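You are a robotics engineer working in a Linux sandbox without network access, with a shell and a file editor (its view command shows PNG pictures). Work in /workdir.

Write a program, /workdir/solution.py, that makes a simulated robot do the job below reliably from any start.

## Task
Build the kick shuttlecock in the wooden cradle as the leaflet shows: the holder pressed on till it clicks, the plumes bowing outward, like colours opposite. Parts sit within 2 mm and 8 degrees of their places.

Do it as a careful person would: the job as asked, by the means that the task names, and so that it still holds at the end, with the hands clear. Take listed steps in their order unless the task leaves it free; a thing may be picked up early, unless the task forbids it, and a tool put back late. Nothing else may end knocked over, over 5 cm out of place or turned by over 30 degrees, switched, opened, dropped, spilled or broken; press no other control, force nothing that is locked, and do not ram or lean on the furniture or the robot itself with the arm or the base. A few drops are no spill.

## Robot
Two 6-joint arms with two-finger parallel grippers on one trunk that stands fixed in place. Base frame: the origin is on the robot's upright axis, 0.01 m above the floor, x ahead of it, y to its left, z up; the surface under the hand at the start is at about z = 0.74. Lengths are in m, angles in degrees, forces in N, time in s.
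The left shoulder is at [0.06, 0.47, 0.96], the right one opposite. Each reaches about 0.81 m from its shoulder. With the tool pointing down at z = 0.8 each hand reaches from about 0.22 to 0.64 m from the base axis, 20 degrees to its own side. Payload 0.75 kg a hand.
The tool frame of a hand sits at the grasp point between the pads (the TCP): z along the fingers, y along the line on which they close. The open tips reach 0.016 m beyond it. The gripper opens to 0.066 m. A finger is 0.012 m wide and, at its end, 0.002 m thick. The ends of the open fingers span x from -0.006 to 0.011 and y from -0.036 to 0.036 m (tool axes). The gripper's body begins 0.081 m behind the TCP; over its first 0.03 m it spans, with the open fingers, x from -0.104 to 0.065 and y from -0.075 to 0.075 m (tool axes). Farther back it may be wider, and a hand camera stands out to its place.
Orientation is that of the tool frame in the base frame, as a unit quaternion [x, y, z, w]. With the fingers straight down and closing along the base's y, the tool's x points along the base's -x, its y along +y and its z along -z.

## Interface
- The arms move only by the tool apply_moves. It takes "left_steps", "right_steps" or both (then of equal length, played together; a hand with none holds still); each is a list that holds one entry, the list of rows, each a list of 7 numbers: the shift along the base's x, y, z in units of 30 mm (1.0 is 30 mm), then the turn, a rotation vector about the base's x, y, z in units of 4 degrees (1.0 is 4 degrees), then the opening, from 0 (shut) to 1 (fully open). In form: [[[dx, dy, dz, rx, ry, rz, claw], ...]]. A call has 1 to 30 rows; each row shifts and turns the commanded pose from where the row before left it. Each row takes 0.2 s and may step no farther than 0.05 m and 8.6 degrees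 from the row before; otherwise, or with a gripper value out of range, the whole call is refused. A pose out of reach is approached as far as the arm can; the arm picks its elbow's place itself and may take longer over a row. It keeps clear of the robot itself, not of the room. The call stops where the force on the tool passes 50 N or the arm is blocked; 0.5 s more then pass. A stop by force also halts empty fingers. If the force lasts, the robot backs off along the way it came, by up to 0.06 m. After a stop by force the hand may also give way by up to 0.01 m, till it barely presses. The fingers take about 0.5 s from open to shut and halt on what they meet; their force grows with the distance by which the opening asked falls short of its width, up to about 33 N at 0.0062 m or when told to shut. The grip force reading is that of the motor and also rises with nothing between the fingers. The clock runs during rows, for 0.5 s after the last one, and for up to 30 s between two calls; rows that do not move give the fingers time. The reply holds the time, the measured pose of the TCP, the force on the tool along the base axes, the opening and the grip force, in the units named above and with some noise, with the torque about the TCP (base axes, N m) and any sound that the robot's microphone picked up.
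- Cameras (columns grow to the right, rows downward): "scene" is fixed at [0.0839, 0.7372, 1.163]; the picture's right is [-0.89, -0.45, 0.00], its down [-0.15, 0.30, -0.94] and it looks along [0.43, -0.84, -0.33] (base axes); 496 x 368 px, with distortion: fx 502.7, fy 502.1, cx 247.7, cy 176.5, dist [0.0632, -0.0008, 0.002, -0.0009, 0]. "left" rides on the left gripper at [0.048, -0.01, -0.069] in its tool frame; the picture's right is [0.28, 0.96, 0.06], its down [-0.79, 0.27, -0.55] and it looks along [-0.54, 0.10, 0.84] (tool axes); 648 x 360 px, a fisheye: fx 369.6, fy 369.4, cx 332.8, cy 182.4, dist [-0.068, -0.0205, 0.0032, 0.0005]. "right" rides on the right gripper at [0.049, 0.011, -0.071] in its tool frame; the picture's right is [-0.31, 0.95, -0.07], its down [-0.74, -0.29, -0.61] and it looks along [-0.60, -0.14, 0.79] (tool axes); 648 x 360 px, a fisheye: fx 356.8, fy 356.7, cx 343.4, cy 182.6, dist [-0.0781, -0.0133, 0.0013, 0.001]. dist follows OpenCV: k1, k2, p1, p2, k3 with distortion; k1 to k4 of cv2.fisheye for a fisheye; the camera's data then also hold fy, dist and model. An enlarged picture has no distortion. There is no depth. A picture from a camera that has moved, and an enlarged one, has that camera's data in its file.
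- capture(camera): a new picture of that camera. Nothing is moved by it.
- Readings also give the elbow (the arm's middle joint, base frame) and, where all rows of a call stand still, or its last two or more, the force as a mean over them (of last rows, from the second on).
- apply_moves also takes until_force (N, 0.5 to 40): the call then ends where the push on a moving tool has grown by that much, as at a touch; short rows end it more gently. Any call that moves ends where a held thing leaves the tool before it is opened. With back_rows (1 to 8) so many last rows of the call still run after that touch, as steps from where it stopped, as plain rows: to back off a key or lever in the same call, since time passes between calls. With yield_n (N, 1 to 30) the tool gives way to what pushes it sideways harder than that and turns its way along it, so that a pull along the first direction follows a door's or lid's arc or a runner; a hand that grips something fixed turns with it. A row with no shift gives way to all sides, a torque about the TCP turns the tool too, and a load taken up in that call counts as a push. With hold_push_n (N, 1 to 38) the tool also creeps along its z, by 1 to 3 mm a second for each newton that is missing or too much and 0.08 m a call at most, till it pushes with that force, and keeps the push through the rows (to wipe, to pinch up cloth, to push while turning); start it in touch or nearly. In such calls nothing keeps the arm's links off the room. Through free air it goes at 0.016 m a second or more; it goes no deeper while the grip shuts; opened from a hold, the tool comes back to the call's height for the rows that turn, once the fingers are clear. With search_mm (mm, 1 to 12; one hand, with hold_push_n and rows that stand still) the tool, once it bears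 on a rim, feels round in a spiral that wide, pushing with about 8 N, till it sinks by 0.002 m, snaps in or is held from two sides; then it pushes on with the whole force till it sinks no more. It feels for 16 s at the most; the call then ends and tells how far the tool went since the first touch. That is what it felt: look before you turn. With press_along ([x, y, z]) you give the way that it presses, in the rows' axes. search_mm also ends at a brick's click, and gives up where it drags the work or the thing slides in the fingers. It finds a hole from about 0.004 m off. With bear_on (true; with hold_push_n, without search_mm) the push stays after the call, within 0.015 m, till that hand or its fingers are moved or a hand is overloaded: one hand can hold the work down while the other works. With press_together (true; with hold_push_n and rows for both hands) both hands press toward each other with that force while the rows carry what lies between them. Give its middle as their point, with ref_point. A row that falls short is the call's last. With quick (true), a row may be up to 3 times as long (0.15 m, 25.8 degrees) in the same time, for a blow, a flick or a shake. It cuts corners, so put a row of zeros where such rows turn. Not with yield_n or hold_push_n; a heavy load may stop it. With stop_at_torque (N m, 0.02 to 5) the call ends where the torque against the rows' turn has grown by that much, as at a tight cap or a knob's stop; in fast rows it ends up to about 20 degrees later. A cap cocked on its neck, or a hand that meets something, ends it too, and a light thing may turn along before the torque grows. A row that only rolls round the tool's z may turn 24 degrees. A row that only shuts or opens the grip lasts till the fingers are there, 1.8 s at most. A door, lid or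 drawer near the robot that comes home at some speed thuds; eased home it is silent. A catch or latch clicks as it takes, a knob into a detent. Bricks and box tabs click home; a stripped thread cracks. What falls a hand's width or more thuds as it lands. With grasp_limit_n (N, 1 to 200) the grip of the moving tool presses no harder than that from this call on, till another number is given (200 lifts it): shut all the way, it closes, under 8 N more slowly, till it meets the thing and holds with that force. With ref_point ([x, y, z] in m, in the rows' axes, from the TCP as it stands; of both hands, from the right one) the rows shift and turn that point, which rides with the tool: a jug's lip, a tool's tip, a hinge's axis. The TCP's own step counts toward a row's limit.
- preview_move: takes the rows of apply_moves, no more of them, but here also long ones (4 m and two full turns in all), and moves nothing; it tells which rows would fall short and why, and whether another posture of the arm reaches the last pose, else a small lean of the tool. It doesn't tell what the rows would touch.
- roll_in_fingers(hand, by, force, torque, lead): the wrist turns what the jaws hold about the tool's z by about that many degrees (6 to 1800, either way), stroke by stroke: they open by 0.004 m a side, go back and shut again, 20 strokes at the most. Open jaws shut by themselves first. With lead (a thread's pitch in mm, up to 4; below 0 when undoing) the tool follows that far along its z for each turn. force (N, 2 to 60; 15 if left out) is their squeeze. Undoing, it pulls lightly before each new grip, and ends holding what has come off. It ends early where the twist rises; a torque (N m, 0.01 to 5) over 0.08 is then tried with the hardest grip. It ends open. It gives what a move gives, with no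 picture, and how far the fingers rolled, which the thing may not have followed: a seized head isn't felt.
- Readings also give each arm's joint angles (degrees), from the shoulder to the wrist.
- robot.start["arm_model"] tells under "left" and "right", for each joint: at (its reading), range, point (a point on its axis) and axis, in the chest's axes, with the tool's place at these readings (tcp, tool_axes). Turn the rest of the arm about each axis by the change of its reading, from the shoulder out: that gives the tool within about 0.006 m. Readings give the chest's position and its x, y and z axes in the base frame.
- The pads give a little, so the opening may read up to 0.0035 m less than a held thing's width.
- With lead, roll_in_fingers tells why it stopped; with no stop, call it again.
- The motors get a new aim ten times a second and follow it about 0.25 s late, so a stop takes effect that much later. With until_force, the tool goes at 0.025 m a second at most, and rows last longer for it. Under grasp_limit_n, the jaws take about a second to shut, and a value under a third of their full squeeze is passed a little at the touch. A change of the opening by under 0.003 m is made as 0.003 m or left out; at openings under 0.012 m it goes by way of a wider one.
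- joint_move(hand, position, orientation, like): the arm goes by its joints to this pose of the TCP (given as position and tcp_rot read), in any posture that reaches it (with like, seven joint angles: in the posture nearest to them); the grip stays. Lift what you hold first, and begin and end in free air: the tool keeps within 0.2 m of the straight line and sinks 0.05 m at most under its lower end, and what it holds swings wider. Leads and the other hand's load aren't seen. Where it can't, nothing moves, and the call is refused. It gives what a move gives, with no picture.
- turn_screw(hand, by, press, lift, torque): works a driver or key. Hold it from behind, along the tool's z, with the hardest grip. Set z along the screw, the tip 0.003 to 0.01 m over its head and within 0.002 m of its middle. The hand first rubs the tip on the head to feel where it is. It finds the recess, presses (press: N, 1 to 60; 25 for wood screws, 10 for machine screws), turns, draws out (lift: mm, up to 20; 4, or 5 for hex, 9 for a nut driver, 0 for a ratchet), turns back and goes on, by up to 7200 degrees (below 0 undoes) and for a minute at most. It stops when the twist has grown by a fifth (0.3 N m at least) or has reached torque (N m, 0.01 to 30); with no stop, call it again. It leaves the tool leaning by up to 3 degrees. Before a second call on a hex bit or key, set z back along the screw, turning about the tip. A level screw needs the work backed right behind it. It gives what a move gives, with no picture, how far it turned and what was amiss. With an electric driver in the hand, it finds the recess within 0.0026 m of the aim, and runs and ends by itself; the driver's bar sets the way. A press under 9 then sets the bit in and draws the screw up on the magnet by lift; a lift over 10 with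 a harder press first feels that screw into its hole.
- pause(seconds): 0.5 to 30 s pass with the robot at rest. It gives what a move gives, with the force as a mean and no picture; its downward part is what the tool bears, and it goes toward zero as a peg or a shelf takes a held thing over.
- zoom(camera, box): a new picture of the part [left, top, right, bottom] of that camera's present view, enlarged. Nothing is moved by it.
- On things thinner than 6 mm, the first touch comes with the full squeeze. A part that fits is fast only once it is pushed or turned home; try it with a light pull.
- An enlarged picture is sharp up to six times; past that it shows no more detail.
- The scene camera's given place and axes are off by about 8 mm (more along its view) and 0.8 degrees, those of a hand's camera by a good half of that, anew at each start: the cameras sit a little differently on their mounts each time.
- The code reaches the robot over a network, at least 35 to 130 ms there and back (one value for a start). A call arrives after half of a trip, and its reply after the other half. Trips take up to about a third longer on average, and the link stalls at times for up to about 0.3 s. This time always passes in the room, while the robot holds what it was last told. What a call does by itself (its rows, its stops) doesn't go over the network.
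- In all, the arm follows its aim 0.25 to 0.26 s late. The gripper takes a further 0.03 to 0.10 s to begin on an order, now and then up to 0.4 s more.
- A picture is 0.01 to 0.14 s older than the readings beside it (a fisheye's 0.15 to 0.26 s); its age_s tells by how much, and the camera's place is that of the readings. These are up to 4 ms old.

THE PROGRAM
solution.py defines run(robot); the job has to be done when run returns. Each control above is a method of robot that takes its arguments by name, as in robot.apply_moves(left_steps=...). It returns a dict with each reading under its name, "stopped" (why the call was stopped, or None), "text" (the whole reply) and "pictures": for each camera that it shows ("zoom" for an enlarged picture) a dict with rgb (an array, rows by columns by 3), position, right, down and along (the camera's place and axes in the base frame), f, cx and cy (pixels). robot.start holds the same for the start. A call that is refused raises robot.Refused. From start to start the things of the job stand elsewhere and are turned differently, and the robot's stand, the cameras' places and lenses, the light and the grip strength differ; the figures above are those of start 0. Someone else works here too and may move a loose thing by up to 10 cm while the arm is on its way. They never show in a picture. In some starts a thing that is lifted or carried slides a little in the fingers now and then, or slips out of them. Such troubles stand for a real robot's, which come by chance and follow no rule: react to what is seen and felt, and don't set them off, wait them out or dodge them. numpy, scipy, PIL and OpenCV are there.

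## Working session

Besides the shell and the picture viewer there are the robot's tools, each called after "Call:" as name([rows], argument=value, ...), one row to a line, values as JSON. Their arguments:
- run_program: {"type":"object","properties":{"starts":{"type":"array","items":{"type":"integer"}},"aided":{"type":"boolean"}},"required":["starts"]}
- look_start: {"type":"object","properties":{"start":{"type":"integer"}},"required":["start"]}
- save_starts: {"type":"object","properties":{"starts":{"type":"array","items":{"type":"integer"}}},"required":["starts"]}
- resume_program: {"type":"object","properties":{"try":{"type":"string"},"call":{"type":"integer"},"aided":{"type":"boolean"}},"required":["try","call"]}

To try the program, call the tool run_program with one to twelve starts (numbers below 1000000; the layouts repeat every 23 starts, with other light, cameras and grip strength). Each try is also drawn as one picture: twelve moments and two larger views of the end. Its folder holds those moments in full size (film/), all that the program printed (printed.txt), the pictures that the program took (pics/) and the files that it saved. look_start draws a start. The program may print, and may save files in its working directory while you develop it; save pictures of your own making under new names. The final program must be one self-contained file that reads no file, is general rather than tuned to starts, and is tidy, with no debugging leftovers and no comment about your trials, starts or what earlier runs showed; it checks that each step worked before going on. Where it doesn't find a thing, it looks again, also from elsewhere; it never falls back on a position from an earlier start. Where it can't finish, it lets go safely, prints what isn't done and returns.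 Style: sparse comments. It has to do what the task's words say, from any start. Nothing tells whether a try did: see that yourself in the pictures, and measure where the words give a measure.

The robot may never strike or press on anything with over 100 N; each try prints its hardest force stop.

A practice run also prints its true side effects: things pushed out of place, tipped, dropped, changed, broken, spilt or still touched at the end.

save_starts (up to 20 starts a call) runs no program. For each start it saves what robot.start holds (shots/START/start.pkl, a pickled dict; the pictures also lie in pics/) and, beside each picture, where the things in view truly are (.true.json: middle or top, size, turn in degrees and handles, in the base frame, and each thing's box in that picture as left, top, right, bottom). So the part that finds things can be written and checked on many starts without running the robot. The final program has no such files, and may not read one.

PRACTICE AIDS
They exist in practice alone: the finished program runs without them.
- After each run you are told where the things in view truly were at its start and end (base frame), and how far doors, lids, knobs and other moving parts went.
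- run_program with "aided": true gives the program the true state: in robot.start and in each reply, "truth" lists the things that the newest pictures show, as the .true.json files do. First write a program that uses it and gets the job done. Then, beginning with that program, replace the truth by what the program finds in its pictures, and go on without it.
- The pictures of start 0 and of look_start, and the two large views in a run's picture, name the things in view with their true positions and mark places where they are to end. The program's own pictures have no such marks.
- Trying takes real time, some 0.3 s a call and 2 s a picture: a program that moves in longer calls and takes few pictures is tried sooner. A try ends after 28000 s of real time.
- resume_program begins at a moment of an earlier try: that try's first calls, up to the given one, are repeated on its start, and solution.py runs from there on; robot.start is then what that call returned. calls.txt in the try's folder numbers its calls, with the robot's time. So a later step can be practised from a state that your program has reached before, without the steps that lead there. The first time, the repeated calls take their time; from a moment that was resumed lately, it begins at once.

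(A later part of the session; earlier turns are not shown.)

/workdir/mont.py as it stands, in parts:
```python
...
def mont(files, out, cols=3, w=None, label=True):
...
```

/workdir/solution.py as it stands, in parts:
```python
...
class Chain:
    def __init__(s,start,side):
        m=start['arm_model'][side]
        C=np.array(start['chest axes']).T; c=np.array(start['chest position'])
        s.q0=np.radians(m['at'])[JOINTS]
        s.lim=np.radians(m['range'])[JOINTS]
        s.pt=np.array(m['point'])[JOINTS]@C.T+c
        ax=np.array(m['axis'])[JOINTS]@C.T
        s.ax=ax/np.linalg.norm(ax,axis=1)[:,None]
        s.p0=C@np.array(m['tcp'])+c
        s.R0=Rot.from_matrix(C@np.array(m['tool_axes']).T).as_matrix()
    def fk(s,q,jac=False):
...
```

```bash
cd /workdir && cat > src/a_geom.py <<'EOF'
import cv2
import numpy as np
from scipy import ndimage, sparse
from scipy.sparse.linalg import spsolve
from scipy.spatial.transform import Rotation

SIDES = ('left', 'right')
UP = np.array([0.0, 0.0, 1.0])
DEG = np.pi / 180
MM = 0.001


class Trouble(Exception):
    """A step that did not work."""


# ---------------------------------------------------------------- geometry

def norm(v):
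    return np.linalg.norm(v, axis=-1)


def unit(v):
    v = np.asarray(v, float)
    return v / np.maximum(norm(v), 1e-12)[..., None]


def dot(a, b):
    return np.sum(a * b, axis=-1)


def rot(v):
    v = np.array(v, float)
    return Rotation.from_rotvec(v.reshape(-1, 3)).as_matrix().reshape(v.shape + (3,))


def rotvec(R):
    return Rotation.from_matrix(np.array(R).reshape(-1, 3, 3)).as_rotvec().reshape(R.shape[:-1])


def pose(R=np.eye(3), p=(0, 0, 0)):
    R, p = np.asarray(R, float), np.asarray(p, float)
    T = np.zeros(np.broadcast_shapes(R.shape[:-2], p.shape[:-1]) + (4, 4))
    T[..., :3, :3], T[..., :3, 3], T[..., 3, 3] = R, p, 1
    return T


def turn(axis, angle):
    return pose(rot(np.multiply.outer(angle, np.eye(3)['xyz'.index(axis)])))


def inv(T):
    return np.linalg.inv(T)


def apply(T, points):
    points = np.asarray(points, float)
    moved = points @ np.swapaxes(T[..., :3, :3], -1, -2)
    return moved + (T[..., :3, 3] if points.ndim == 1 else T[..., None, :3, 3])


def shifted(T, by):
    return pose(T[..., :3, :3], T[..., :3, 3] + by)


def nudged(T, step):
    """T shifted by step[:3] and turned about its own origin by step[3:]."""
    return pose(rot(step[..., 3:]) @ T[..., :3, :3], T[..., :3, 3] + step[..., :3])


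def between(A, B):
    """The step for which nudged(A, step) is B."""
    R = B[..., :3, :3] @ np.swapaxes(A[..., :3, :3], -1, -2)
    return np.concatenate([B[..., :3, 3] - A[..., :3, 3], rotvec(R)], axis=-1)


def grid(*axes):
    return [a.ravel() for a in np.meshgrid(*axes, indexing='ij')]


def angle_about(axis, a, b):
    return np.arctan2(dot(np.cross(a, b), axis), dot(a, b) - dot(a, axis) * dot(b, axis))


def wrap(angle, period=2 * np.pi):
    return (angle + period / 2) % period - period / 2


class Chain:
    """Kinematics of one arm: a waist, two pitch joints and a spherical wrist."""
    USED = [0, 1, 3, 4, 5, 6]

    def __init__(self, start, side):
        model = start['arm_model'][side]
        chest = pose(np.transpose(start['chest axes']), start['chest position'])
        self.q0 = np.radians(model['at'])[self.USED]
        self.range = np.radians(model['range'])[self.USED]
        self.points = apply(chest, np.array(model['point'])[self.USED])
        self.axes = unit(np.array(model['axis'])[self.USED] @ chest[:3, :3].T)
        tool = chest @ pose(np.transpose(model['tool_axes']), model['tcp'])
        self.tool = pose(rot(rotvec(tool[:3, :3])), tool[:3, 3])
        self.shoulder = self.points[1]

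    def frames(self, q):
        R = rot((q - self.q0)[..., None] * self.axes)
        steps = pose(R, self.points - (R @ self.points[:, :, None])[..., 0])
        out = [steps[..., 0, :, :]]
        for i in range(1, 6):
            out.append(out[-1] @ steps[..., i, :, :])
        return out

    def fk(self, q):
        return self.frames(q)[-1] @ self.tool

    def jacobian(self, q):
        frames = self.frames(q)
        tcp = apply(frames[-1], self.tool[:3, 3])
        axes = np.array([F[:3, :3] @ a for F, a in zip(frames, self.axes)])
        points = np.array([apply(F, p) for F, p in zip(frames, self.points)])
        return np.vstack([np.cross(axes, tcp - points).T, axes.T])

    def ik(self, T, flip=1):
        """Closed form, elbow up; flip is the sign of the wrist's bend. NaN when out of reach."""
        a, P = self.axes, self.points
        move = T @ inv(self.tool)
        reach = apply(move, P[4]) - P[1]
        upper, fore, span = norm(P[2] - P[1]), norm(P[4] - P[2]), norm(reach)
        d = np.zeros(reach.shape[:-1] + (6,))
        bend = (span ** 2 - upper ** 2 - fore ** 2) / (2 * upper * fore)
        d[..., 0] = angle_about(a[0], P[4] - P[1], reach)
        d[..., 2] = np.arccos(np.clip(bend, -1, 1)) - angle_about(a[2], P[2] - P[1], P[4] - P[2])

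        def joint(i):
            return rot(d[..., i, None] * a[i])

        def back(R, v):
            return np.einsum('...ji,...j->...i', R, v)

        d[..., 1] = angle_about(a[1], P[2] - P[1] + joint(2) @ (P[4] - P[2]), back(joint(0), reach))
        rest = np.swapaxes(joint(0) @ joint(1) @ joint(2), -1, -2) @ move[..., :3, :3]
        forward = a[3] * np.sign(a[3] @ (P[4] - P[2]))
        along = rest @ self.tool[:3, 2]
        d[..., 4] = flip * np.arccos(np.clip(along @ forward, -1, 1)) - angle_about(a[4], forward, self.tool[:3, 2])
        d[..., 3] = angle_about(a[3], joint(4) @ self.tool[:3, 2], along)
        d[..., 5] = angle_about(a[5], self.tool[:3, 0], back(joint(3) @ joint(4), rest @ self.tool[:3, 0]))
        return np.where((np.abs(bend) < 1)[..., None], wrap(self.q0 + d), np.nan)

    def refine(self, T, q):
        for _ in range(4):
            J = self.jacobian(q)
            q = q + np.linalg.solve(J.T @ J + 1e-5 * np.eye(6), J.T @ between(self.fk(q), T))
        return q
EOF
cat > t1.py <<'EOF'
import sys,pickle,time; sys.path.insert(0,'src')
from a_geom import *
np.set_printoptions(suppress=True,linewidth=200,precision=3)
st=pickle.load(open('shots/1/start.pkl','rb'))
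for s in SIDES:
    c=Chain(st,s)
    q=np.radians(np.random.uniform([0,-20,20,-150,15,-170],[90,60,120,150,110,170],(1000,6)))
    t=time.time();T=c.fk(q);q2=c.ik(T);print(time.time()-t,np.degrees(np.abs(q2-q).max(0)))
    t=time.time();print(np.degrees(c.refine(T[0],q2[0])-q[0]),time.time()-t, np.degrees(c.ik(T[0])-q[0]))
EOF
python t1.py
cat src/a_geom.py > solution.py; cat >> solution.py <<'EOF'
import pickle
np.set_printoptions(suppress=True,linewidth=200,precision=2)
def run(robot):
    st=robot.start; side='right'
    c=Chain(st,side); qc=c.q0.copy(); log=[]
    def play(path):
        nonlocal qc
        P=c.fk(np.array([qc]+list(path)));d=between(P[:-1],P[1:])
        rows=np.c_[d[:,:3]/0.03,d[:,3:]/DEG/4,np.ones(len(d))].tolist()
        for i in range(0,len(rows),30):
            r=robot.apply_moves(**{side+'_steps':[rows[i:i+30]]})
            if r['stopped']: print(r['stopped'])
        qc=np.array(path[-1])
        T=pose(Rotation.from_quat(r[side+'_tcp_rot']).as_matrix(),r[side+'_position'])
        q=c.refine(T,np.radians(r[side+'_joint angles'])[c.USED])
        log.append((np.array(path),q,r))
        return T,q
    def line(a,b,n): return [a+(b-a)*k/n for k in range(1,n+1)]
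    T0=pose(p=[0.48,-0.06,0.83])@turn('z',45*DEG)@turn('y',(180-25)*DEG)
    q0=c.refine(T0,c.ik(T0));print(q0/DEG)
    play(line(qc,q0,15))
    rng=np.random.default_rng(0)
    W=np.radians([.45,.5,.7,.3,.3,.3])
    def A(q,n,k=2.5):
        b=q+k*W*np.array([1,-1,-1,1,-1,1]);return [b,b]+line(b,q,n)+[q]
    def B(q,a0,a1,n,rep=1):
        return [q+W*(-1)**k*(a0+(a1-a0)*k/(n-1)) for k in range(n) for _ in range(rep)]+[q,q]
    for name,f in dict(A1=lambda q:A(q,1),A3=lambda q:A(q,3),A8=lambda q:A(q,8),A3b=lambda q:A(q,3,4),B1=lambda q:B(q,3,0.7,28),B2=lambda q:B(q,2,0.7,14,2),B3=lambda q:B(q,2.2,1,28)).items():
        E=[];Q=[]
        for i in range(10):
            T=shifted(T0,rng.uniform(-2,2,3)*MM);q=c.refine(T,q0)
            Tm,qm=play(f(q))
            E.append(between(T,Tm)[:3]/MM);Q.append((qm-q)/DEG)
        print(name,np.mean(E,0),np.std(E,0),np.mean(Q,0),np.std(Q,0))
    for j in range(6):
        o=[];base=qc.copy()
        for x in np.r_[np.arange(1,13),12-np.arange(1,25)]*0.1:
            q=base.copy();q[j]+=x*DEG
            Tm,qm=play([q]);o.append((qm-base)[j]/DEG)
        print(j,np.array(o))
        play(B(q0,3,0.7,28))
    pickle.dump(log,open('log.pkl','wb'))
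EOF
```

```text
0.0032842159271240234 [180.687   7.27    0.059 203.096  14.371  24.11 ]
[ 0.  0. -0.  0. -0. -0.] 0.0009288787841796875 [-0.006 -0.     0.022  0.049 -0.006  0.028]
0.004490852355957031 [180.288   3.248   0.204 212.779  12.899  35.759]
[ 0.  0. -0. -0.  0.  0.] 0.0009450912475585938 [ 0.005 -0.001  0.004 -0.048  0.021  0.043]
```

Call:
run_program(starts=[0], aided=true)

```text
start 0: the program crashed; ended at 64 s after 32 calls; force stops 0; side effects: none; picture: runs/008_start0/film.png
truly, at the start (base frame, m): rubber foot middle [0.358, -0.084, 0.753], turned -109.0 degrees; steel washer middle [0.487, 0.064, 0.758], turned -73.0 degrees; red disc middle [0.418, 0.065, 0.759], turned 81.0 degrees; yellow disc middle [0.556, 0.064, 0.759], turned -72.0 degrees; pink plume middle [0.586, -0.059, 0.743], turned 7.0 degrees; green plume middle [0.415, 0.192, 0.743], turned 28.0 degrees; pink plume middle [0.646, -0.075, 0.743], turned -14.0 degrees; green plume middle [0.669, -0.19, 0.743], turned 123.0 degrees; feather holder middle [0.274, -0.198, 0.753], turned 111.0 degrees; peg board middle [0.493, 0.065, 0.752], turned -90.0 degrees; feather block middle [0.504, -0.173, 0.751], turned -110.0 degrees; tension disc middle [0.533, 0.152, 0.76], turned 95.0 degrees; tension disc middle [0.527, 0.215, 0.76], turned 95.0 degrees; tension buffer middle [0.602, 0.159, 0.754], turned 95.0 degrees; brass pillar middle [0.596, 0.222, 0.762], turned 95.0 degrees; parts board middle [0.604, 0.191, 0.753], turned -85.0 degrees
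truly, at the end (base frame, m): rubber foot middle [0.358, -0.084, 0.753], turned -109.0 degrees; steel washer middle [0.487, 0.064, 0.758], turned -73.0 degrees; red disc middle [0.418, 0.065, 0.759], turned 81.0 degrees; yellow disc middle [0.556, 0.064, 0.759], turned -72.0 degrees; pink plume middle [0.586, -0.059, 0.743], turned 7.0 degrees; green plume middle [0.415, 0.192, 0.743], turned 28.0 degrees; pink plume middle [0.646, -0.075, 0.743], turned -14.0 degrees; green plume middle [0.669, -0.19, 0.743], turned 123.0 degrees; feather holder middle [0.274, -0.198, 0.753], turned 111.0 degrees; feather block middle [0.504, -0.173, 0.751], turned -110.0 degrees; peg board middle [0.493, 0.065, 0.752], turned -90.0 degrees; tension disc middle [0.533, 0.152, 0.76], turned 95.0 degrees; tension buffer middle [0.602, 0.159, 0.754], turned 95.0 degrees; tension disc middle [0.527, 0.215, 0.76], turned 95.0 degrees; parts board middle [0.604, 0.191, 0.753], turned -85.0 degrees; thread guide middle [0.677, 0.166, 0.778], turned 95.0 degrees
[44.2  39.83 78.23  0.56 36.98 -1.23]
A1 [-2.99 -0.5  -1.04] [0.87 0.88 1.95] [-0.12 -0.37  0.97  1.44 -0.66 -1.28] [0.1  0.19 0.26 0.3  0.23 0.3 ]
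A3 [-2.1   0.31 -0.28] [0.97 0.86 1.52] [-0.15 -0.29  0.69  1.54 -0.61 -1.33] [0.09 0.14 0.26 0.23 0.2  0.27]
A8 [-3.34 -0.26 -1.75] [0.6  0.61 1.27] [-0.12 -0.3   0.96  1.64 -0.67 -1.59] [0.06 0.14 0.18 0.25 0.22 0.21]
Traceback (most recent call last):
  File "solution.py", line 184, in run
    Tm,qm=play(f(q))
          ~~~~^^^^^^
  File "solution.py", line 163, in play
    r=robot.apply_moves(**{side+'_steps':[rows[i:i+30]]})
Refused: row 1 steps farther than a row can; nothing moved
```

```bash
cd /workdir && python - <<'EOF'
s=open('solution.py').read()
s=s.replace("A1=lambda q:A(q,1),A3=lambda q:A(q,3),A8=lambda q:A(q,8),A3b=lambda q:A(q,3,4),B1=lambda q:B(q,3,0.7,28),B2=lambda q:B(q,2,0.7,14,2),B3=lambda q:B(q,2.2,1,28)","A20=lambda q:A(q,20),B1=lambda q:B(q,2,0.5,28),B2=lambda q:B(q,1.8,0.5,14,2),B3=lambda q:B(q,1.5,0.7,28)").replace("B(q0,3,0.7,28)","B(q0,2,0.5,28)").replace("W=np.radians([.45,.5,.7,.3,.3,.3])","W=np.radians([.45,.5,-.7,.3,.3,.3])").replace("[1,-1,-1,1,-1,1]","[1,-1,1,1,-1,1]")
open('solution.py','w').write(s)
EOF
```

```text
(no output)
```

Call:
run_program(starts=[0], aided=true)

```text
start 0: the program ran to its end; ended at 471 s after 263 calls; force stops 0; side effects: none; picture: runs/009_start0/film.png
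truly, at the start (base frame, m): rubber foot middle [0.358, -0.084, 0.753], turned -109.0 degrees; steel washer middle [0.487, 0.064, 0.758], turned -73.0 degrees; red disc middle [0.418, 0.065, 0.759], turned 81.0 degrees; yellow disc middle [0.556, 0.064, 0.759], turned -72.0 degrees; pink plume middle [0.586, -0.059, 0.743], turned 7.0 degrees; green plume middle [0.415, 0.192, 0.743], turned 28.0 degrees; pink plume middle [0.646, -0.075, 0.743], turned -14.0 degrees; green plume middle [0.669, -0.19, 0.743], turned 123.0 degrees; feather holder middle [0.274, -0.198, 0.753], turned 111.0 degrees; peg board middle [0.493, 0.065, 0.752], turned -90.0 degrees; feather block middle [0.504, -0.173, 0.751], turned -110.0 degrees; tension disc middle [0.533, 0.152, 0.76], turned 95.0 degrees; tension disc middle [0.527, 0.215, 0.76], turned 95.0 degrees; tension buffer middle [0.602, 0.159, 0.754], turned 95.0 degrees; brass pillar middle [0.596, 0.222, 0.762], turned 95.0 degrees; parts board middle [0.604, 0.191, 0.753], turned -85.0 degrees
truly, at the end (base frame, m): rubber foot middle [0.358, -0.084, 0.753], turned -109.0 degrees; steel washer middle [0.487, 0.064, 0.758], turned -73.0 degrees; red disc middle [0.418, 0.065, 0.759], turned 81.0 degrees; yellow disc middle [0.556, 0.064, 0.759], turned -72.0 degrees; pink plume middle [0.586, -0.059, 0.743], turned 7.0 degrees; green plume middle [0.415, 0.192, 0.743], turned 28.0 degrees; pink plume middle [0.646, -0.075, 0.743], turned -14.0 degrees; green plume middle [0.669, -0.19, 0.743], turned 123.0 degrees; feather holder middle [0.274, -0.198, 0.753], turned 111.0 degrees; feather block middle [0.504, -0.173, 0.751], turned -110.0 degrees; peg board middle [0.493, 0.065, 0.752], turned -90.0 degrees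; tension disc middle [0.533, 0.152, 0.76], turned 95.0 degrees; tension buffer middle [0.602, 0.159, 0.754], turned 95.0 degrees; tension disc middle [0.527, 0.215, 0.76], turned 95.0 degrees; parts board middle [0.604, 0.191, 0.753], turned -85.0 degrees; thread guide middle [0.677, 0.166, 0.778], turned 95.0 degrees
[44.2  39.83 78.23  0.56 36.98 -1.23]
A20 [-3.3  -2.35 -1.14] [0.24 1.47 1.42] [-0.22 -0.5   1.12  1.39 -0.36 -1.31] [0.12 0.14 0.13 0.23 0.31 0.22]
B1 [ -4.14  -9.21 -10.97] [0.7  0.79 1.77] [-0.65  0.09  1.72  1.38 -0.21 -1.54] [0.03 0.14 0.17 0.23 0.28 0.29]
B2 [-3.49 -9.85 -9.73] [0.79 1.   1.53] [-0.73 -0.08  1.83  1.29 -0.27 -1.55] [0.09 0.12 0.16 0.1  0.09 0.2 ]
B3 [-3.67 -9.89 -9.73] [0.74 1.04 2.85] [-0.69 -0.13  1.94  1.19 -0.38 -1.34] [0.05 0.26 0.18 0.26 0.18 0.31]
0 [-0.68 -0.71 -0.59 -0.59 -0.46 -0.42 -0.37 -0.24 -0.13 -0.06  0.05  0.19  0.19  0.19  0.17  0.21  0.2   0.07  0.   -0.15 -0.17 -0.19 -0.27 -0.4  -0.43 -0.59 -0.7  -0.73 -0.89 -1.08 -1.21 -1.19 -1.36
 -1.38 -1.42 -1.67]
1 [-0.01  0.01 -0.04 -0.01 -0.01 -0.   -0.01  0.01  0.03  0.03  0.03 -0.03 -0.03 -0.02  0.    0.03 -0.01  0.02 -0.01  0.    0.01 -0.03 -0.   -0.03  0.    0.01  0.01 -0.02 -0.02 -0.03 -0.03  0.06 -0.1
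 -0.21 -0.4  -0.4 ]
2 [1.85 1.77 1.82 1.84 2.2  2.31 2.37 2.29 2.36 2.41 2.41 2.74 2.74 2.76 2.71 2.79 2.7  2.61 2.4  2.31 2.35 2.31 2.31 1.99 2.06 1.96 1.64 1.42 1.27 0.92 0.83 0.88 0.87 0.87 0.77 0.81]
3 [1.26 1.26 1.26 1.26 1.53 1.46 1.42 1.42 1.42 1.42 1.83 1.9  1.9  1.9  1.85 1.81 1.81 1.81 1.81 1.81 1.51 1.23 1.23 1.27 1.31 0.92 0.76 0.76 0.76 0.76 0.56 0.57 0.57 0.57 0.15 0.15]
4 [-0.88 -0.92 -0.3  -0.17 -0.17 -0.17 -0.17 -0.18  0.79  0.62  0.62  0.62  0.62  0.62  0.63  0.63  0.63  0.65  0.65 -0.07 -0.07 -0.07 -0.62 -0.6  -0.6  -0.6  -0.59 -0.7  -0.85 -0.85 -0.9  -0.9  -0.9
 -1.32 -1.25 -1.27]
5 [-1.38 -1.38 -0.86 -0.72 -0.72 -0.72 -0.89 -0.96 -0.96 -0.96 -0.67 -0.66 -0.66 -0.66 -0.66 -0.66 -0.62 -0.91 -0.91 -0.91 -0.91 -0.94 -1.05 -1.05 -1.05 -1.05 -1.05 -1.71 -1.71 -1.65 -1.78 -1.78 -1.86
 -1.86 -1.86 -2.2 ]
```

```bash
cd /workdir && cat > t2.py <<'EOF'
import sys,pickle,time; sys.path.insert(0,'src')
from a_geom import *
np.set_printoptions(suppress=True,linewidth=200,precision=2,floatmode='fixed',sign=' ')
st=pickle.load(open('shots/0/start.pkl','rb'));c=Chain(st,'right')
log=pickle.load(open('runs/009_start0/log.pkl','rb'))
for i,(path,q,r) in enumerate(log):
    if i<16 or 78<=i<=114 or 189<=i<=225:
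        J=c.jacobian(q);tau=J.T@np.r_[r['right_contact_force'],r['right_torque']]
        print(i,r['time'],(q-path[-1])/DEG,between(c.fk(path[-1]),c.fk(q))[:3]/MM,tau)
EOF
python t2.py
```

```text
0 3.6 [-0.42 -0.45  1.50  1.25 -0.04 -0.95] [-4.10 -6.30 -4.40] [-0.03  0.63  2.36  0.04  1.41  0.05]
1 8.8 [-0.10 -0.63  1.11  1.72 -0.71 -1.62] [-3.55  0.02  0.84] [ 0.48 -1.24 -1.28  0.07 -0.46 -0.05]
2 14.0 [-0.07 -0.26  0.91  1.10 -0.51 -1.11] [-3.17 -0.95 -2.15] [ 0.36 -0.76 -1.01  0.09 -0.47 -0.01]
3 19.2 [-0.19 -0.66  1.21  1.71 -0.77 -1.54] [-3.13 -0.82  0.63] [-0.10 -1.11 -1.49  0.06 -0.64  0.06]
4 24.4 [-0.08 -0.64  1.02  1.06 -0.24 -0.99] [-3.44 -1.46  0.79] [ 0.17 -1.59 -1.07 -0.03 -0.26 -0.06]
5 29.6 [-0.25 -0.27  1.06  1.27 -0.30 -1.00] [-3.23 -2.93 -3.12] [ 0.39 -0.69 -1.03  0.19 -0.51  0.10]
6 34.9 [-0.16 -0.39  1.16  1.22 -0.49 -1.25] [-3.50 -2.25 -2.27] [-0.32 -0.70 -1.03  0.03 -0.44  0.09]
7 40.1 [-0.23 -0.57  1.19  1.41 -0.40 -1.33] [-3.40 -2.49 -0.81] [-0.10 -1.27 -1.51  0.00 -0.63  0.01]
8 45.3 [-0.31 -0.53  1.42  1.31 -0.53 -1.24] [-3.40 -3.88 -2.39] [ 0.05 -0.94 -1.47  0.08 -0.68  0.06]
9 50.5 [-0.37 -0.42  1.09  1.55  0.05 -1.51] [-3.46 -4.03 -2.29] [-0.11 -0.34 -0.00  0.02  0.05  0.05]
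10 55.7 [-0.47 -0.57  1.01  1.56  0.27 -1.50] [-2.72 -4.64 -0.60] [ 0.36 -0.32  0.40  0.09  0.31  0.05]
11 62.3 [-0.64  0.01  1.33  1.46  0.20 -1.80] [-3.55 -8.16 -8.34] [-0.30  0.92  0.95 -0.10  0.34 -0.02]
12 68.9 [-0.61 -0.02  1.52  1.11 -0.15 -1.42] [-3.19 -8.40 -8.74] [ 0.16 -0.29 -1.16  0.06 -0.62  0.02]
13 75.6 [-0.63  0.14  1.72  1.01  0.12 -1.07] [ -4.54 -10.36 -11.94] [ 0.08  1.14  0.98 -0.01  0.30 -0.02]
14 82.2 [-0.66  0.06  1.79  1.52 -0.57 -1.77] [ -3.63  -8.49 -10.49] [ 0.28 -0.48 -1.83  0.05 -1.03 -0.02]
15 88.8 [-0.63  0.16  1.82  1.22 -0.03 -1.32] [ -5.08 -10.15 -12.47] [-0.62  0.95  0.56 -0.16  0.14 -0.03]
78 291.2 [-0.69 -0.11  1.87  1.35 -0.17 -1.63] [-4.24 -9.84 -9.88] [-0.23 -0.05  0.08 -0.02  0.11  0.02]
79 292.0 [-0.68 -0.19  1.85  1.35 -0.16 -1.61] [-4.07 -9.58 -8.85] [ 0.08  0.16  0.30  0.00  0.19 -0.01]
80 292.8 [-0.70 -0.34  1.94  1.37 -0.58 -1.70] [-3.11 -8.92 -7.33] [ 0.61 -0.22 -0.56  0.16 -0.25  0.02]
81 293.6 [-0.69 -0.41  1.87  1.36 -0.54 -1.68] [-2.84 -8.56 -6.21] [ 0.28 -0.59 -0.78  0.06 -0.32 -0.01]
82 294.4 [-0.70 -0.51  1.91  1.42 -0.82 -1.73] [-2.17 -7.89 -4.98] [ 0.21 -1.01 -1.76  0.05 -0.86  0.00]
83 295.2 [-0.69 -0.60  1.95  1.04 -0.54 -1.58] [-2.40 -9.03 -4.76] [-0.39  0.24  0.57 -0.11  0.27 -0.04]
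84 296.1 [-0.69 -0.71  1.97  0.97 -0.40 -1.63] [-2.53 -9.36 -3.94] [-0.39 -0.10  0.79 -0.17  0.49 -0.08]
85 296.9 [-0.70 -0.79  1.90  0.97 -0.35 -1.64] [-2.16 -9.09 -2.82] [-0.10 -0.32 -0.16 -0.06  0.03 -0.05]
86 297.7 [-0.68 -0.87  1.86  0.90 -0.23 -1.20] [-2.18 -9.03 -1.90] [-0.01 -0.27 -0.03 -0.03  0.01 -0.04]
87 298.5 [-0.68 -0.97  1.86  0.90 -0.23 -1.20] [-2.01 -8.86 -0.88] [-0.39 -0.73 -0.37 -0.12 -0.03 -0.03]
88 299.3 [-0.67 -1.07  1.87  0.86 -0.34 -1.28] [-1.63 -8.48  0.24] [-0.20 -0.63 -0.50 -0.09 -0.11 -0.07]
89 300.2 [-0.68 -1.23  2.06  0.90 -0.75 -1.26] [-1.16 -8.11  1.26] [-0.27 -1.00 -0.76 -0.09 -0.19 -0.05]
90 301.0 [-0.68 -1.13  2.06  0.90 -0.75 -1.26] [-1.33 -8.28  0.24] [ 0.08 -1.19 -0.81 -0.02 -0.26 -0.04]
91 301.8 [-0.66 -1.02  2.04  0.72 -0.58 -0.96] [-1.71 -8.86 -0.98] [-0.09 -0.33 -0.18 -0.04 -0.07 -0.05]
92 302.6 [-0.70 -0.90  2.01  0.85 -0.46 -1.20] [-1.98 -9.33 -2.20] [ 0.05 -0.78 -0.29 -0.02 -0.05 -0.03]
93 303.4 [-0.69 -0.77  1.95  0.79 -0.18 -1.14] [-2.66 -9.89 -3.52] [-0.22  0.13  0.68 -0.06  0.43 -0.01]
94 304.2 [-0.69 -0.71  2.03  0.85 -0.47 -1.19] [-2.43 -9.66 -4.24] [ 0.31 -0.24 -0.06  0.06 -0.02  0.00]
95 305.0 [-0.67 -0.58  1.97  0.72 -0.30 -1.07] [ -2.80 -10.03  -5.46] [-0.04 -0.20  0.23 -0.02  0.16 -0.02]
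96 305.8 [-0.68 -0.51  2.03  0.84 -0.09 -1.11] [ -3.77 -10.69  -6.78] [ 0.27  0.86  1.21  0.01  0.54 -0.03]
97 306.6 [-0.68 -0.40  1.93  1.27 -0.23 -1.31] [-3.74 -9.56 -7.11] [ 0.44  0.34 -0.23  0.11 -0.18  0.03]
98 307.5 [-0.68 -0.29  1.91  1.26 -0.22 -1.29] [-3.91 -9.62 -8.13] [-0.10 -0.05 -0.58  0.02 -0.30  0.05]
99 308.3 [-0.67 -0.23  2.03  1.26 -0.30 -1.29] [-4.37 -9.98 -9.35] [ 0.15  0.56  0.37  0.03  0.08  0.03]
100 309.1 [-0.71 -0.10  1.97  1.41 -0.18 -1.58] [ -4.54 -10.34 -10.48] [-0.17  1.24  1.46 -0.00  0.62  0.03]
101 309.9 [-0.71 -0.03  2.05  1.39 -0.20 -1.52] [ -4.90 -10.70 -11.60] [ 0.21  0.88  0.95  0.06  0.37  0.01]
102 310.7 [-0.67  0.10  1.99  1.00 -0.22 -1.37] [ -4.56 -10.96 -12.62] [-0.39  0.93  0.65 -0.06  0.24 -0.00]
103 311.5 [-0.68  0.21  1.97  1.00 -0.21 -1.38] [ -4.62 -11.11 -13.65] [-0.09  1.71  1.58 -0.04  0.57 -0.02]
104 312.3 [-0.70  0.31  1.99  1.12 -0.11 -1.59] [ -5.08 -11.57 -14.87] [ 0.34  1.52  1.57  0.07  0.60 -0.03]
105 313.1 [-0.70  0.38  1.95  1.11 -0.04 -1.58] [ -5.24 -11.62 -15.50] [-0.14  2.01  1.92 -0.09  0.70 -0.06]
106 314.0 [-0.66  0.48  1.87  0.92 -0.18 -1.31] [ -4.70 -11.18 -15.83] [ 0.10  0.70  0.33 -0.01  0.08 -0.02]
107 314.9 [-0.70  0.57  1.90  1.01 -0.47 -1.45] [ -4.15 -10.93 -16.55] [-0.17  0.94 -0.09 -0.07 -0.32 -0.02]
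108 315.7 [-0.71  0.67  1.91  1.07 -0.35 -1.46] [ -4.61 -11.38 -17.78] [-0.48  0.94 -0.37 -0.09 -0.51  0.02]
109 316.5 [-0.69  0.86  1.69  0.97  0.02 -1.26] [ -4.86 -11.63 -18.91] [-0.33  1.56  0.60 -0.11 -0.04 -0.00]
110 317.3 [-0.69  0.80  1.83  1.07 -0.11 -1.32] [ -5.21 -11.57 -19.04] [-0.02  1.05 -0.09 -0.03 -0.27 -0.03]
111 318.1 [-0.65  0.79  1.87  0.99 -0.15 -1.23] [ -5.36 -11.52 -19.16] [-0.07  2.16  1.06 -0.04  0.14  0.02]
112 319.0 [-0.71  0.70  1.86  1.19  0.02 -1.42] [ -5.41 -11.76 -18.39] [ 0.05  1.83  0.55 -0.01 -0.07  0.00]
113 319.8 [-0.70  0.80  1.83  1.18  0.04 -1.41] [ -5.56 -11.81 -19.32] [-0.22  2.03  0.93 -0.08  0.09  0.00]
114 326.5 [-0.78 -0.43  1.90  1.24 -0.37 -1.57] [-2.50 -9.80 -6.50] [-0.42 -0.03  0.05 -0.06  0.03  0.02]
189 399.4 [-0.66 -0.40  2.15  1.01 -0.98 -1.20] [-2.67 -9.08 -7.45] [-0.06 -0.20 -0.77  0.01 -0.42  0.01]
190 400.2 [-0.71 -0.42  2.17  1.22 -1.12 -1.40] [-2.34 -8.86 -7.21] [ 0.62 -0.92 -1.61  0.18 -0.77  0.05]
191 401.1 [-0.66 -0.38  2.11  1.35 -0.60 -1.49] [-3.91 -9.24 -7.96] [ 0.46  0.01 -0.19  0.12 -0.16  0.03]
192 401.9 [-0.67 -0.36  2.07  1.42 -0.57 -1.55] [-3.88 -9.13 -7.92] [ 0.37  0.47  0.31  0.09  0.04  0.02]
193 402.7 [-0.67 -0.36  2.07  1.42 -0.67 -1.55] [-3.66 -8.91 -7.77] [-0.43  0.39  0.09 -0.07 -0.09  0.03]
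194 403.5 [-0.67 -0.36  2.07  1.42 -0.77 -1.55] [-3.43 -8.69 -7.63] [ 0.30  0.19 -0.35  0.10 -0.28  0.05]
195 404.3 [-0.67 -0.36  2.07  1.42 -0.87 -1.55] [-3.20 -8.47 -7.48] [ 0.10  0.03 -0.40  0.05 -0.29  0.03]
196 405.1 [-0.68 -0.37  2.10  1.42 -0.98 -1.56] [-2.97 -8.35 -7.34] [-0.04 -0.03 -1.12  0.05 -0.68  0.03]
197 406.1 [-0.68 -0.39  2.12  1.07 -0.11 -1.59] [ -4.64 -10.83  -8.50] [-0.06  0.26  0.77 -0.09  0.47 -0.06]
198 407.0 [-0.70 -0.36  2.06  1.30 -0.38 -1.54] [-4.01 -9.81 -8.06] [ 0.21  0.17  0.55 -0.04  0.35 -0.08]
199 407.8 [-0.70 -0.36  2.06  1.30 -0.48 -1.54] [-3.78 -9.59 -7.91] [ 0.04  0.66  0.77 -0.11  0.38 -0.08]
200 408.6 [-0.70 -0.36  2.06  1.30 -0.58 -1.54] [-3.55 -9.37 -7.77] [ 0.94 -0.05  0.07  0.05  0.12 -0.12]
201 409.4 [-0.70 -0.36  2.06  1.30 -0.48 -1.54] [-3.78 -9.59 -7.91] [-0.08  0.53  0.54 -0.11  0.26 -0.07]
202 410.2 [-0.70 -0.36  2.06  1.30 -0.38 -1.54] [-4.01 -9.81 -8.06] [ 0.26  0.28  0.20  0.00  0.14 -0.06]
203 411.0 [-0.69 -0.35  2.04  1.30 -0.27 -1.53] [-4.24 -9.93 -8.20] [ 0.05  0.71  1.50 -0.12  0.80 -0.09]
204 411.9 [-0.69 -0.35  2.04  1.30 -0.17 -1.53] [ -4.47 -10.15  -8.34] [ 0.17 -0.02  0.82 -0.07  0.53 -0.09]
205 412.7 [-0.69 -0.35  2.04  1.30 -0.07 -1.53] [ -4.70 -10.37  -8.48] [ 0.07  0.79  1.42 -0.07  0.71 -0.08]
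206 413.5 [-0.68 -0.40  1.96  1.22  0.05 -1.47] [ -4.53 -10.29  -7.73] [ 0.20  0.37  1.95 -0.08  1.14 -0.09]
207 414.3 [-0.68 -0.40  1.96  1.22  0.15 -1.47] [ -4.76 -10.51  -7.87] [ 0.27  0.88  2.29 -0.06  1.25 -0.08]
208 415.1 [-0.66 -0.43  1.98  0.49 -0.47 -0.64] [ -2.38 -10.23  -6.92] [-0.44  0.29 -0.49 -0.13 -0.34 -0.05]
209 415.9 [-0.66 -0.43  1.98  0.49 -0.37 -0.64] [ -2.61 -10.44  -7.06] [-0.24 -0.75 -1.22 -0.07 -0.56 -0.04]
210 416.8 [-0.66 -0.43  1.98  0.49 -0.27 -0.64] [ -2.84 -10.66  -7.21] [-0.12  0.38  0.53 -0.02  0.24 -0.03]
211 417.6 [-0.70 -0.35  1.91  1.14 -0.72 -0.95] [-2.27 -8.78 -6.85] [ 0.29 -0.63 -1.54  0.09 -0.80  0.04]
212 418.4 [-0.67 -0.35  1.89  1.12 -0.60 -0.92] [-2.60 -8.80 -6.90] [-0.46 -0.18 -0.81 -0.08 -0.46  0.03]
213 419.2 [-0.67 -0.35  1.89  1.12 -0.50 -0.92] [-2.83 -9.02 -7.05] [ 0.19  0.16 -0.75  0.07 -0.50  0.04]
214 420.0 [-0.67 -0.35  1.89  1.12 -0.40 -0.92] [-3.06 -9.24 -7.20] [ 0.67 -0.27 -0.92  0.20 -0.55  0.06]
215 420.8 [-0.64 -0.36  1.93  0.96 -0.29 -0.88] [-3.48 -9.65 -7.54] [-0.03  0.77  0.62  0.01  0.16  0.04]
216 421.6 [-0.66 -0.35  1.89  1.09 -0.30 -1.00] [-3.31 -9.47 -7.39] [ 0.11 -0.47 -0.34  0.11 -0.04  0.08]
217 422.5 [-0.65 -0.37  1.94  0.98 -0.35 -0.79] [-3.34 -9.59 -7.44] [-0.20  0.40 -0.20  0.03 -0.18  0.05]
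218 423.3 [-0.65 -0.37  1.94  0.98 -0.25 -0.79] [-3.57 -9.81 -7.59] [-0.05 -0.28 -0.49  0.06 -0.20  0.05]
219 424.1 [-0.68 -0.30  1.78  1.16 -0.20 -1.11] [-3.10 -9.32 -7.34] [ 0.19 -0.10 -0.29  0.12 -0.10  0.08]
220 424.9 [-0.68 -0.30  1.78  1.16 -0.10 -1.11] [-3.32 -9.54 -7.49] [-0.14 -0.20 -0.36 -0.01 -0.16  0.03]
221 425.7 [-0.68 -0.30  1.78  1.16 -0.00 -1.11] [-3.55 -9.76 -7.65] [ 0.22 -0.01 -0.32  0.10 -0.17  0.03]
222 426.5 [-0.71 -0.37  1.91  1.17 -0.32 -1.14] [-3.08 -9.67 -7.30] [-0.44 -0.29 -0.52 -0.00 -0.21  0.07]
223 427.3 [-0.67 -0.34  1.84  0.96 -0.15 -0.97] [-3.20 -9.89 -7.45] [ 0.29  0.11 -0.44  0.08 -0.28 -0.00]
224 428.1 [-0.69 -0.37  1.89  0.97 -0.07 -0.99] [ -3.43 -10.31  -7.61] [ 0.20  1.08  1.59  0.06  0.76  0.04]
225 434.8 [-0.76 -0.34  2.08  1.20 -0.27 -1.38] [ -3.70 -10.80  -8.60] [-0.21  0.39  0.63 -0.04  0.27  0.02]
```

```bash
cd /workdir && cat src/a_geom.py > solution.py; cat >> solution.py <<'EOF'
import pickle
np.set_printoptions(suppress=True,linewidth=200,precision=2)
def run(robot):
    st=robot.start; side='right'
    c=Chain(st,side); log=[]; cmd=np.zeros(6)
    def play(d,tag):
        nonlocal cmd
        d=np.array(d,float)
        if d.shape[1]==3: d=np.c_[d*MM,0*d]
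        rows=np.c_[d[:,:3]/0.03,d[:,3:]/DEG/4,np.ones(len(d))].tolist()
        r=robot.apply_moves(**{side+'_steps':[rows]})
        if r['stopped']: print(r['stopped'])
        cmd=cmd+d.sum(0)
        log.append((tag,cmd.copy(),r))
    T0=pose(p=[0.48,-0.06,0.83])@turn('z',45*DEG)@turn('y',(180-25)*DEG)
    play([between(c.tool,T0)/15]*15,'go')
    t=unit([-1,1,0]);rr=unit([1,1,0])
    for name,ax in (('tan',t),('z',-UP),('rad',rr)):
        play([ax*2]*6,name)
        for i in range(40): play([ax*0.15],name)
        for i in range(40): play([-ax*0.4],name)
    for i in range(8):
        play([t*0.14]*29+[-t*0.14*29],'round1')
    for i in range(8):
        play([t*0.06]*29+[-t*0.06*29],'round2')
    for i in range(8):
        play([t*20,0*t]+[-t*1]*20+[0*t],'round3')
    for i in range(40): play([[0,0,0,0.1*DEG,0,0]],'rx')
    pickle.dump(log,open('log.pkl','wb'))
EOF
cat > plot.py <<'EOF'
import numpy as np, cv2
def plot(series,title='',size=(500,300)):
    W,H=size;im=np.full((H,W,3),255,np.uint8)
    lo=min(np.min(s) for s in series);hi=max(np.max(s) for s in series)+1e-6
    st=10**np.floor(np.log10((hi-lo)/3))
    Y=lambda v:int(H-15-(v-lo)/(hi-lo)*(H-35))
    for k,g in enumerate(np.arange(np.ceil(lo/st)*st,hi,st)):
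        cv2.line(im,(30,Y(g)),(W,Y(g)),(225,225,225))
        if (hi-lo)/st<15 or k%2==0: cv2.putText(im,f'{g:.3g}',(0,Y(g)+3),0,0.35,(0,0,0))
    for s,c in zip(series,[(255,0,0),(0,160,0),(0,0,255),(0,0,0),(200,0,200),(0,180,180)]):
        P=np.array([(35+i*(W-40)/max(1,len(s)-1),Y(v)) for i,v in enumerate(s)],np.int32)
        cv2.polylines(im,[P],False,c,1,cv2.LINE_AA)
        for p in P: cv2.circle(im,tuple(map(int,p)),1,c,-1)
    cv2.putText(im,title,(40,12),0,0.5,(0,0,0));return im
EOF
```

```text
(no output)
```

Call:
run_program(starts=[0], aided=true)

```text
start 0: the program ran to its end; ended at 385 s after 308 calls; force stops 0; side effects: none; picture: runs/010_start0/film.png
truly, at the start (base frame, m): rubber foot middle [0.358, -0.084, 0.753], turned -109.0 degrees; steel washer middle [0.487, 0.064, 0.758], turned -73.0 degrees; red disc middle [0.418, 0.065, 0.759], turned 81.0 degrees; yellow disc middle [0.556, 0.064, 0.759], turned -72.0 degrees; pink plume middle [0.586, -0.059, 0.743], turned 7.0 degrees; green plume middle [0.415, 0.192, 0.743], turned 28.0 degrees; pink plume middle [0.646, -0.075, 0.743], turned -14.0 degrees; green plume middle [0.669, -0.19, 0.743], turned 123.0 degrees; feather holder middle [0.274, -0.198, 0.753], turned 111.0 degrees; peg board middle [0.493, 0.065, 0.752], turned -90.0 degrees; feather block middle [0.504, -0.173, 0.751], turned -110.0 degrees; tension disc middle [0.533, 0.152, 0.76], turned 95.0 degrees; tension disc middle [0.527, 0.215, 0.76], turned 95.0 degrees; tension buffer middle [0.602, 0.159, 0.754], turned 95.0 degrees; brass pillar middle [0.596, 0.222, 0.762], turned 95.0 degrees; parts board middle [0.604, 0.191, 0.753], turned -85.0 degrees
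truly, at the end (base frame, m): rubber foot middle [0.358, -0.084, 0.753], turned -109.0 degrees; steel washer middle [0.487, 0.064, 0.758], turned -73.0 degrees; red disc middle [0.418, 0.065, 0.759], turned 81.0 degrees; yellow disc middle [0.556, 0.064, 0.759], turned -72.0 degrees; pink plume middle [0.586, -0.059, 0.743], turned 7.0 degrees; green plume middle [0.415, 0.192, 0.743], turned 28.0 degrees; pink plume middle [0.646, -0.075, 0.743], turned -14.0 degrees; green plume middle [0.669, -0.19, 0.743], turned 123.0 degrees; feather holder middle [0.274, -0.198, 0.753], turned 111.0 degrees; feather block middle [0.504, -0.173, 0.751], turned -110.0 degrees; peg board middle [0.493, 0.065, 0.752], turned -90.0 degrees; tension disc middle [0.533, 0.152, 0.76], turned 95.0 degrees; tension buffer middle [0.602, 0.159, 0.754], turned 95.0 degrees; tension disc middle [0.527, 0.215, 0.76], turned 95.0 degrees; parts board middle [0.604, 0.191, 0.753], turned -85.0 degrees; thread guide middle [0.677, 0.166, 0.778], turned 95.0 degrees
```

```bash
cd /workdir && cat > t2.py <<'EOF'
import sys,pickle,glob; sys.path.insert(0,'src')
from a_geom import *
from plot import plot; from mont import mont
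log=pickle.load(open(sorted(glob.glob('runs/*/log.pkl'))[-1],'rb'))
B=np.array([unit([1,1,0]),unit([-1,1,0]),UP]);ims=[]
for tag in ('tan','z','rad','round1','round2','round3','rx'):
    L=[e for e in log if e[0]==tag]
    P=np.array([e[2]['right_position'] for e in L])@B.T/MM;P-=P[0]
    C=np.array([e[1][:3] for e in L])@B.T/MM;C-=C[0]
    ims.append(plot(list(P.T)+[C.sum(1)],tag+' rad/tan/z/cmd'))
    if not tag.startswith('round'):
        R=Rotation.from_quat([e[2]['right_tcp_rot'] for e in L]);ims.append(plot(list(((R*R[0].inv()).as_rotvec()@B.T/DEG).T),tag+' rot'))
mont(ims,'v/a.png',3,label=False)
EOF
python t2.py
```

```text
(no output)
```

View /workdir/v/a.png

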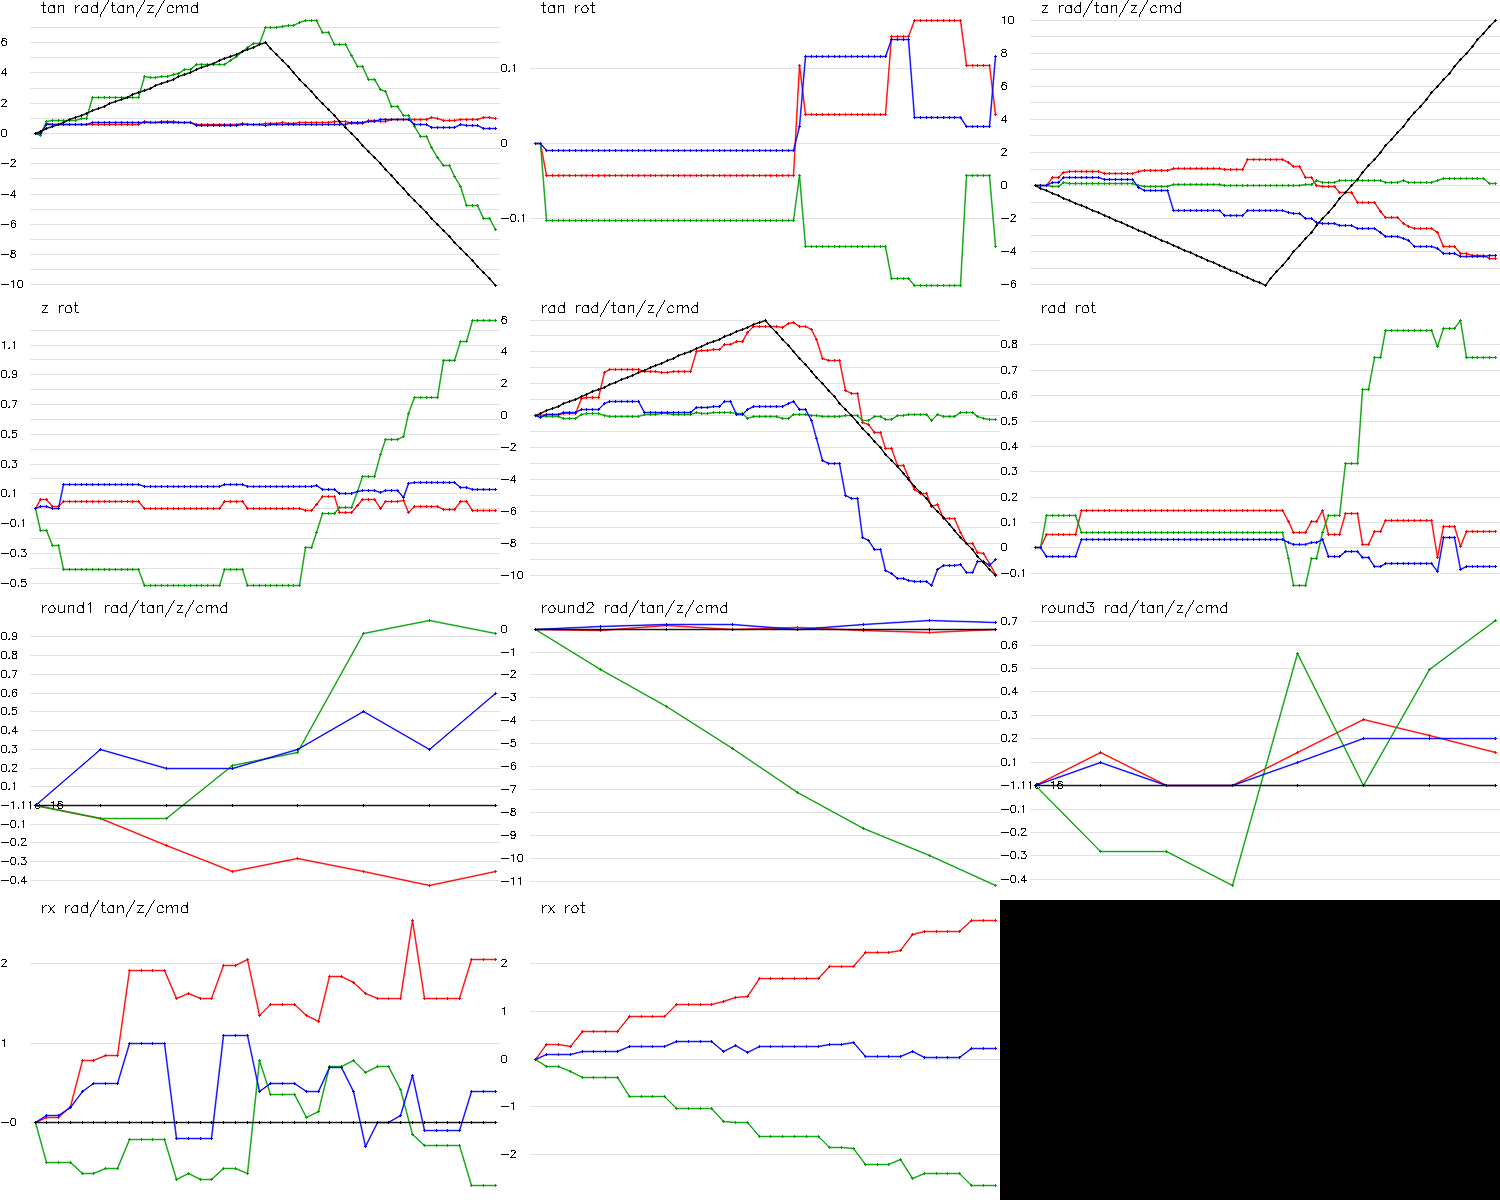

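```bash
cd /workdir && cat > t2.py <<'EOF'
import sys,pickle,glob; sys.path.insert(0,'src')
from a_geom import *
from plot import plot; from mont import mont
from scipy.optimize import least_squares
st=pickle.load(open('shots/0/start.pkl','rb'));c=Chain(st,'right')
log=pickle.load(open('runs/010_start0/log.pkl','rb'))
def est(r):
    T=pose(Rotation.from_quat(r['right_tcp_rot']).as_matrix(),r['right_position']);q0=np.radians(r['right_joint angles'])[c.USED]
    def f(q):
        F=c.frames(q);e=between(F[-1]@c.tool,T)
        return np.r_[e[:3]/3e-5,e[3:]/6e-4,(q-q0)/5e-4,(apply(F[1],c.points[2])-r['right_elbow'])/3e-5]
    return least_squares(f,q0,method='lm').x
dq=np.radians([-0.86,-0.24,-0.12,1.81,-0.92,-0.7])
Ts=c.fk(c.q0+dq)
ims=[]
for tag in ('tan','z','rad','rx'):
    L=[e for e in log if e[0]==tag]
    Q=np.array([est(e[2]) for e in L])
    Tc=[nudged(nudged(Ts,np.r_[e[1][:3],log[0][1][3:]]),np.r_[0,0,0,e[1][3:]-log[0][1][3:]]) for e in L]
    C=np.array([c.refine(T,q+dq)-dq for T,q in zip(Tc,Q)])
    for j in dict(tan=[0,3,5],z=[1,2,4],rad=[1,2,4],rx=[0,3,4])[tag]:
        ims.append(plot([(Q[:,j]-Q[0,j])/DEG,(C[:,j]-Q[0,j])/DEG],f'{tag} joint{j+1} meas/cmd'))
mont(ims,'v/a.png',3,label=False)
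EOF
python t2.py
```

```text
(no output)
```

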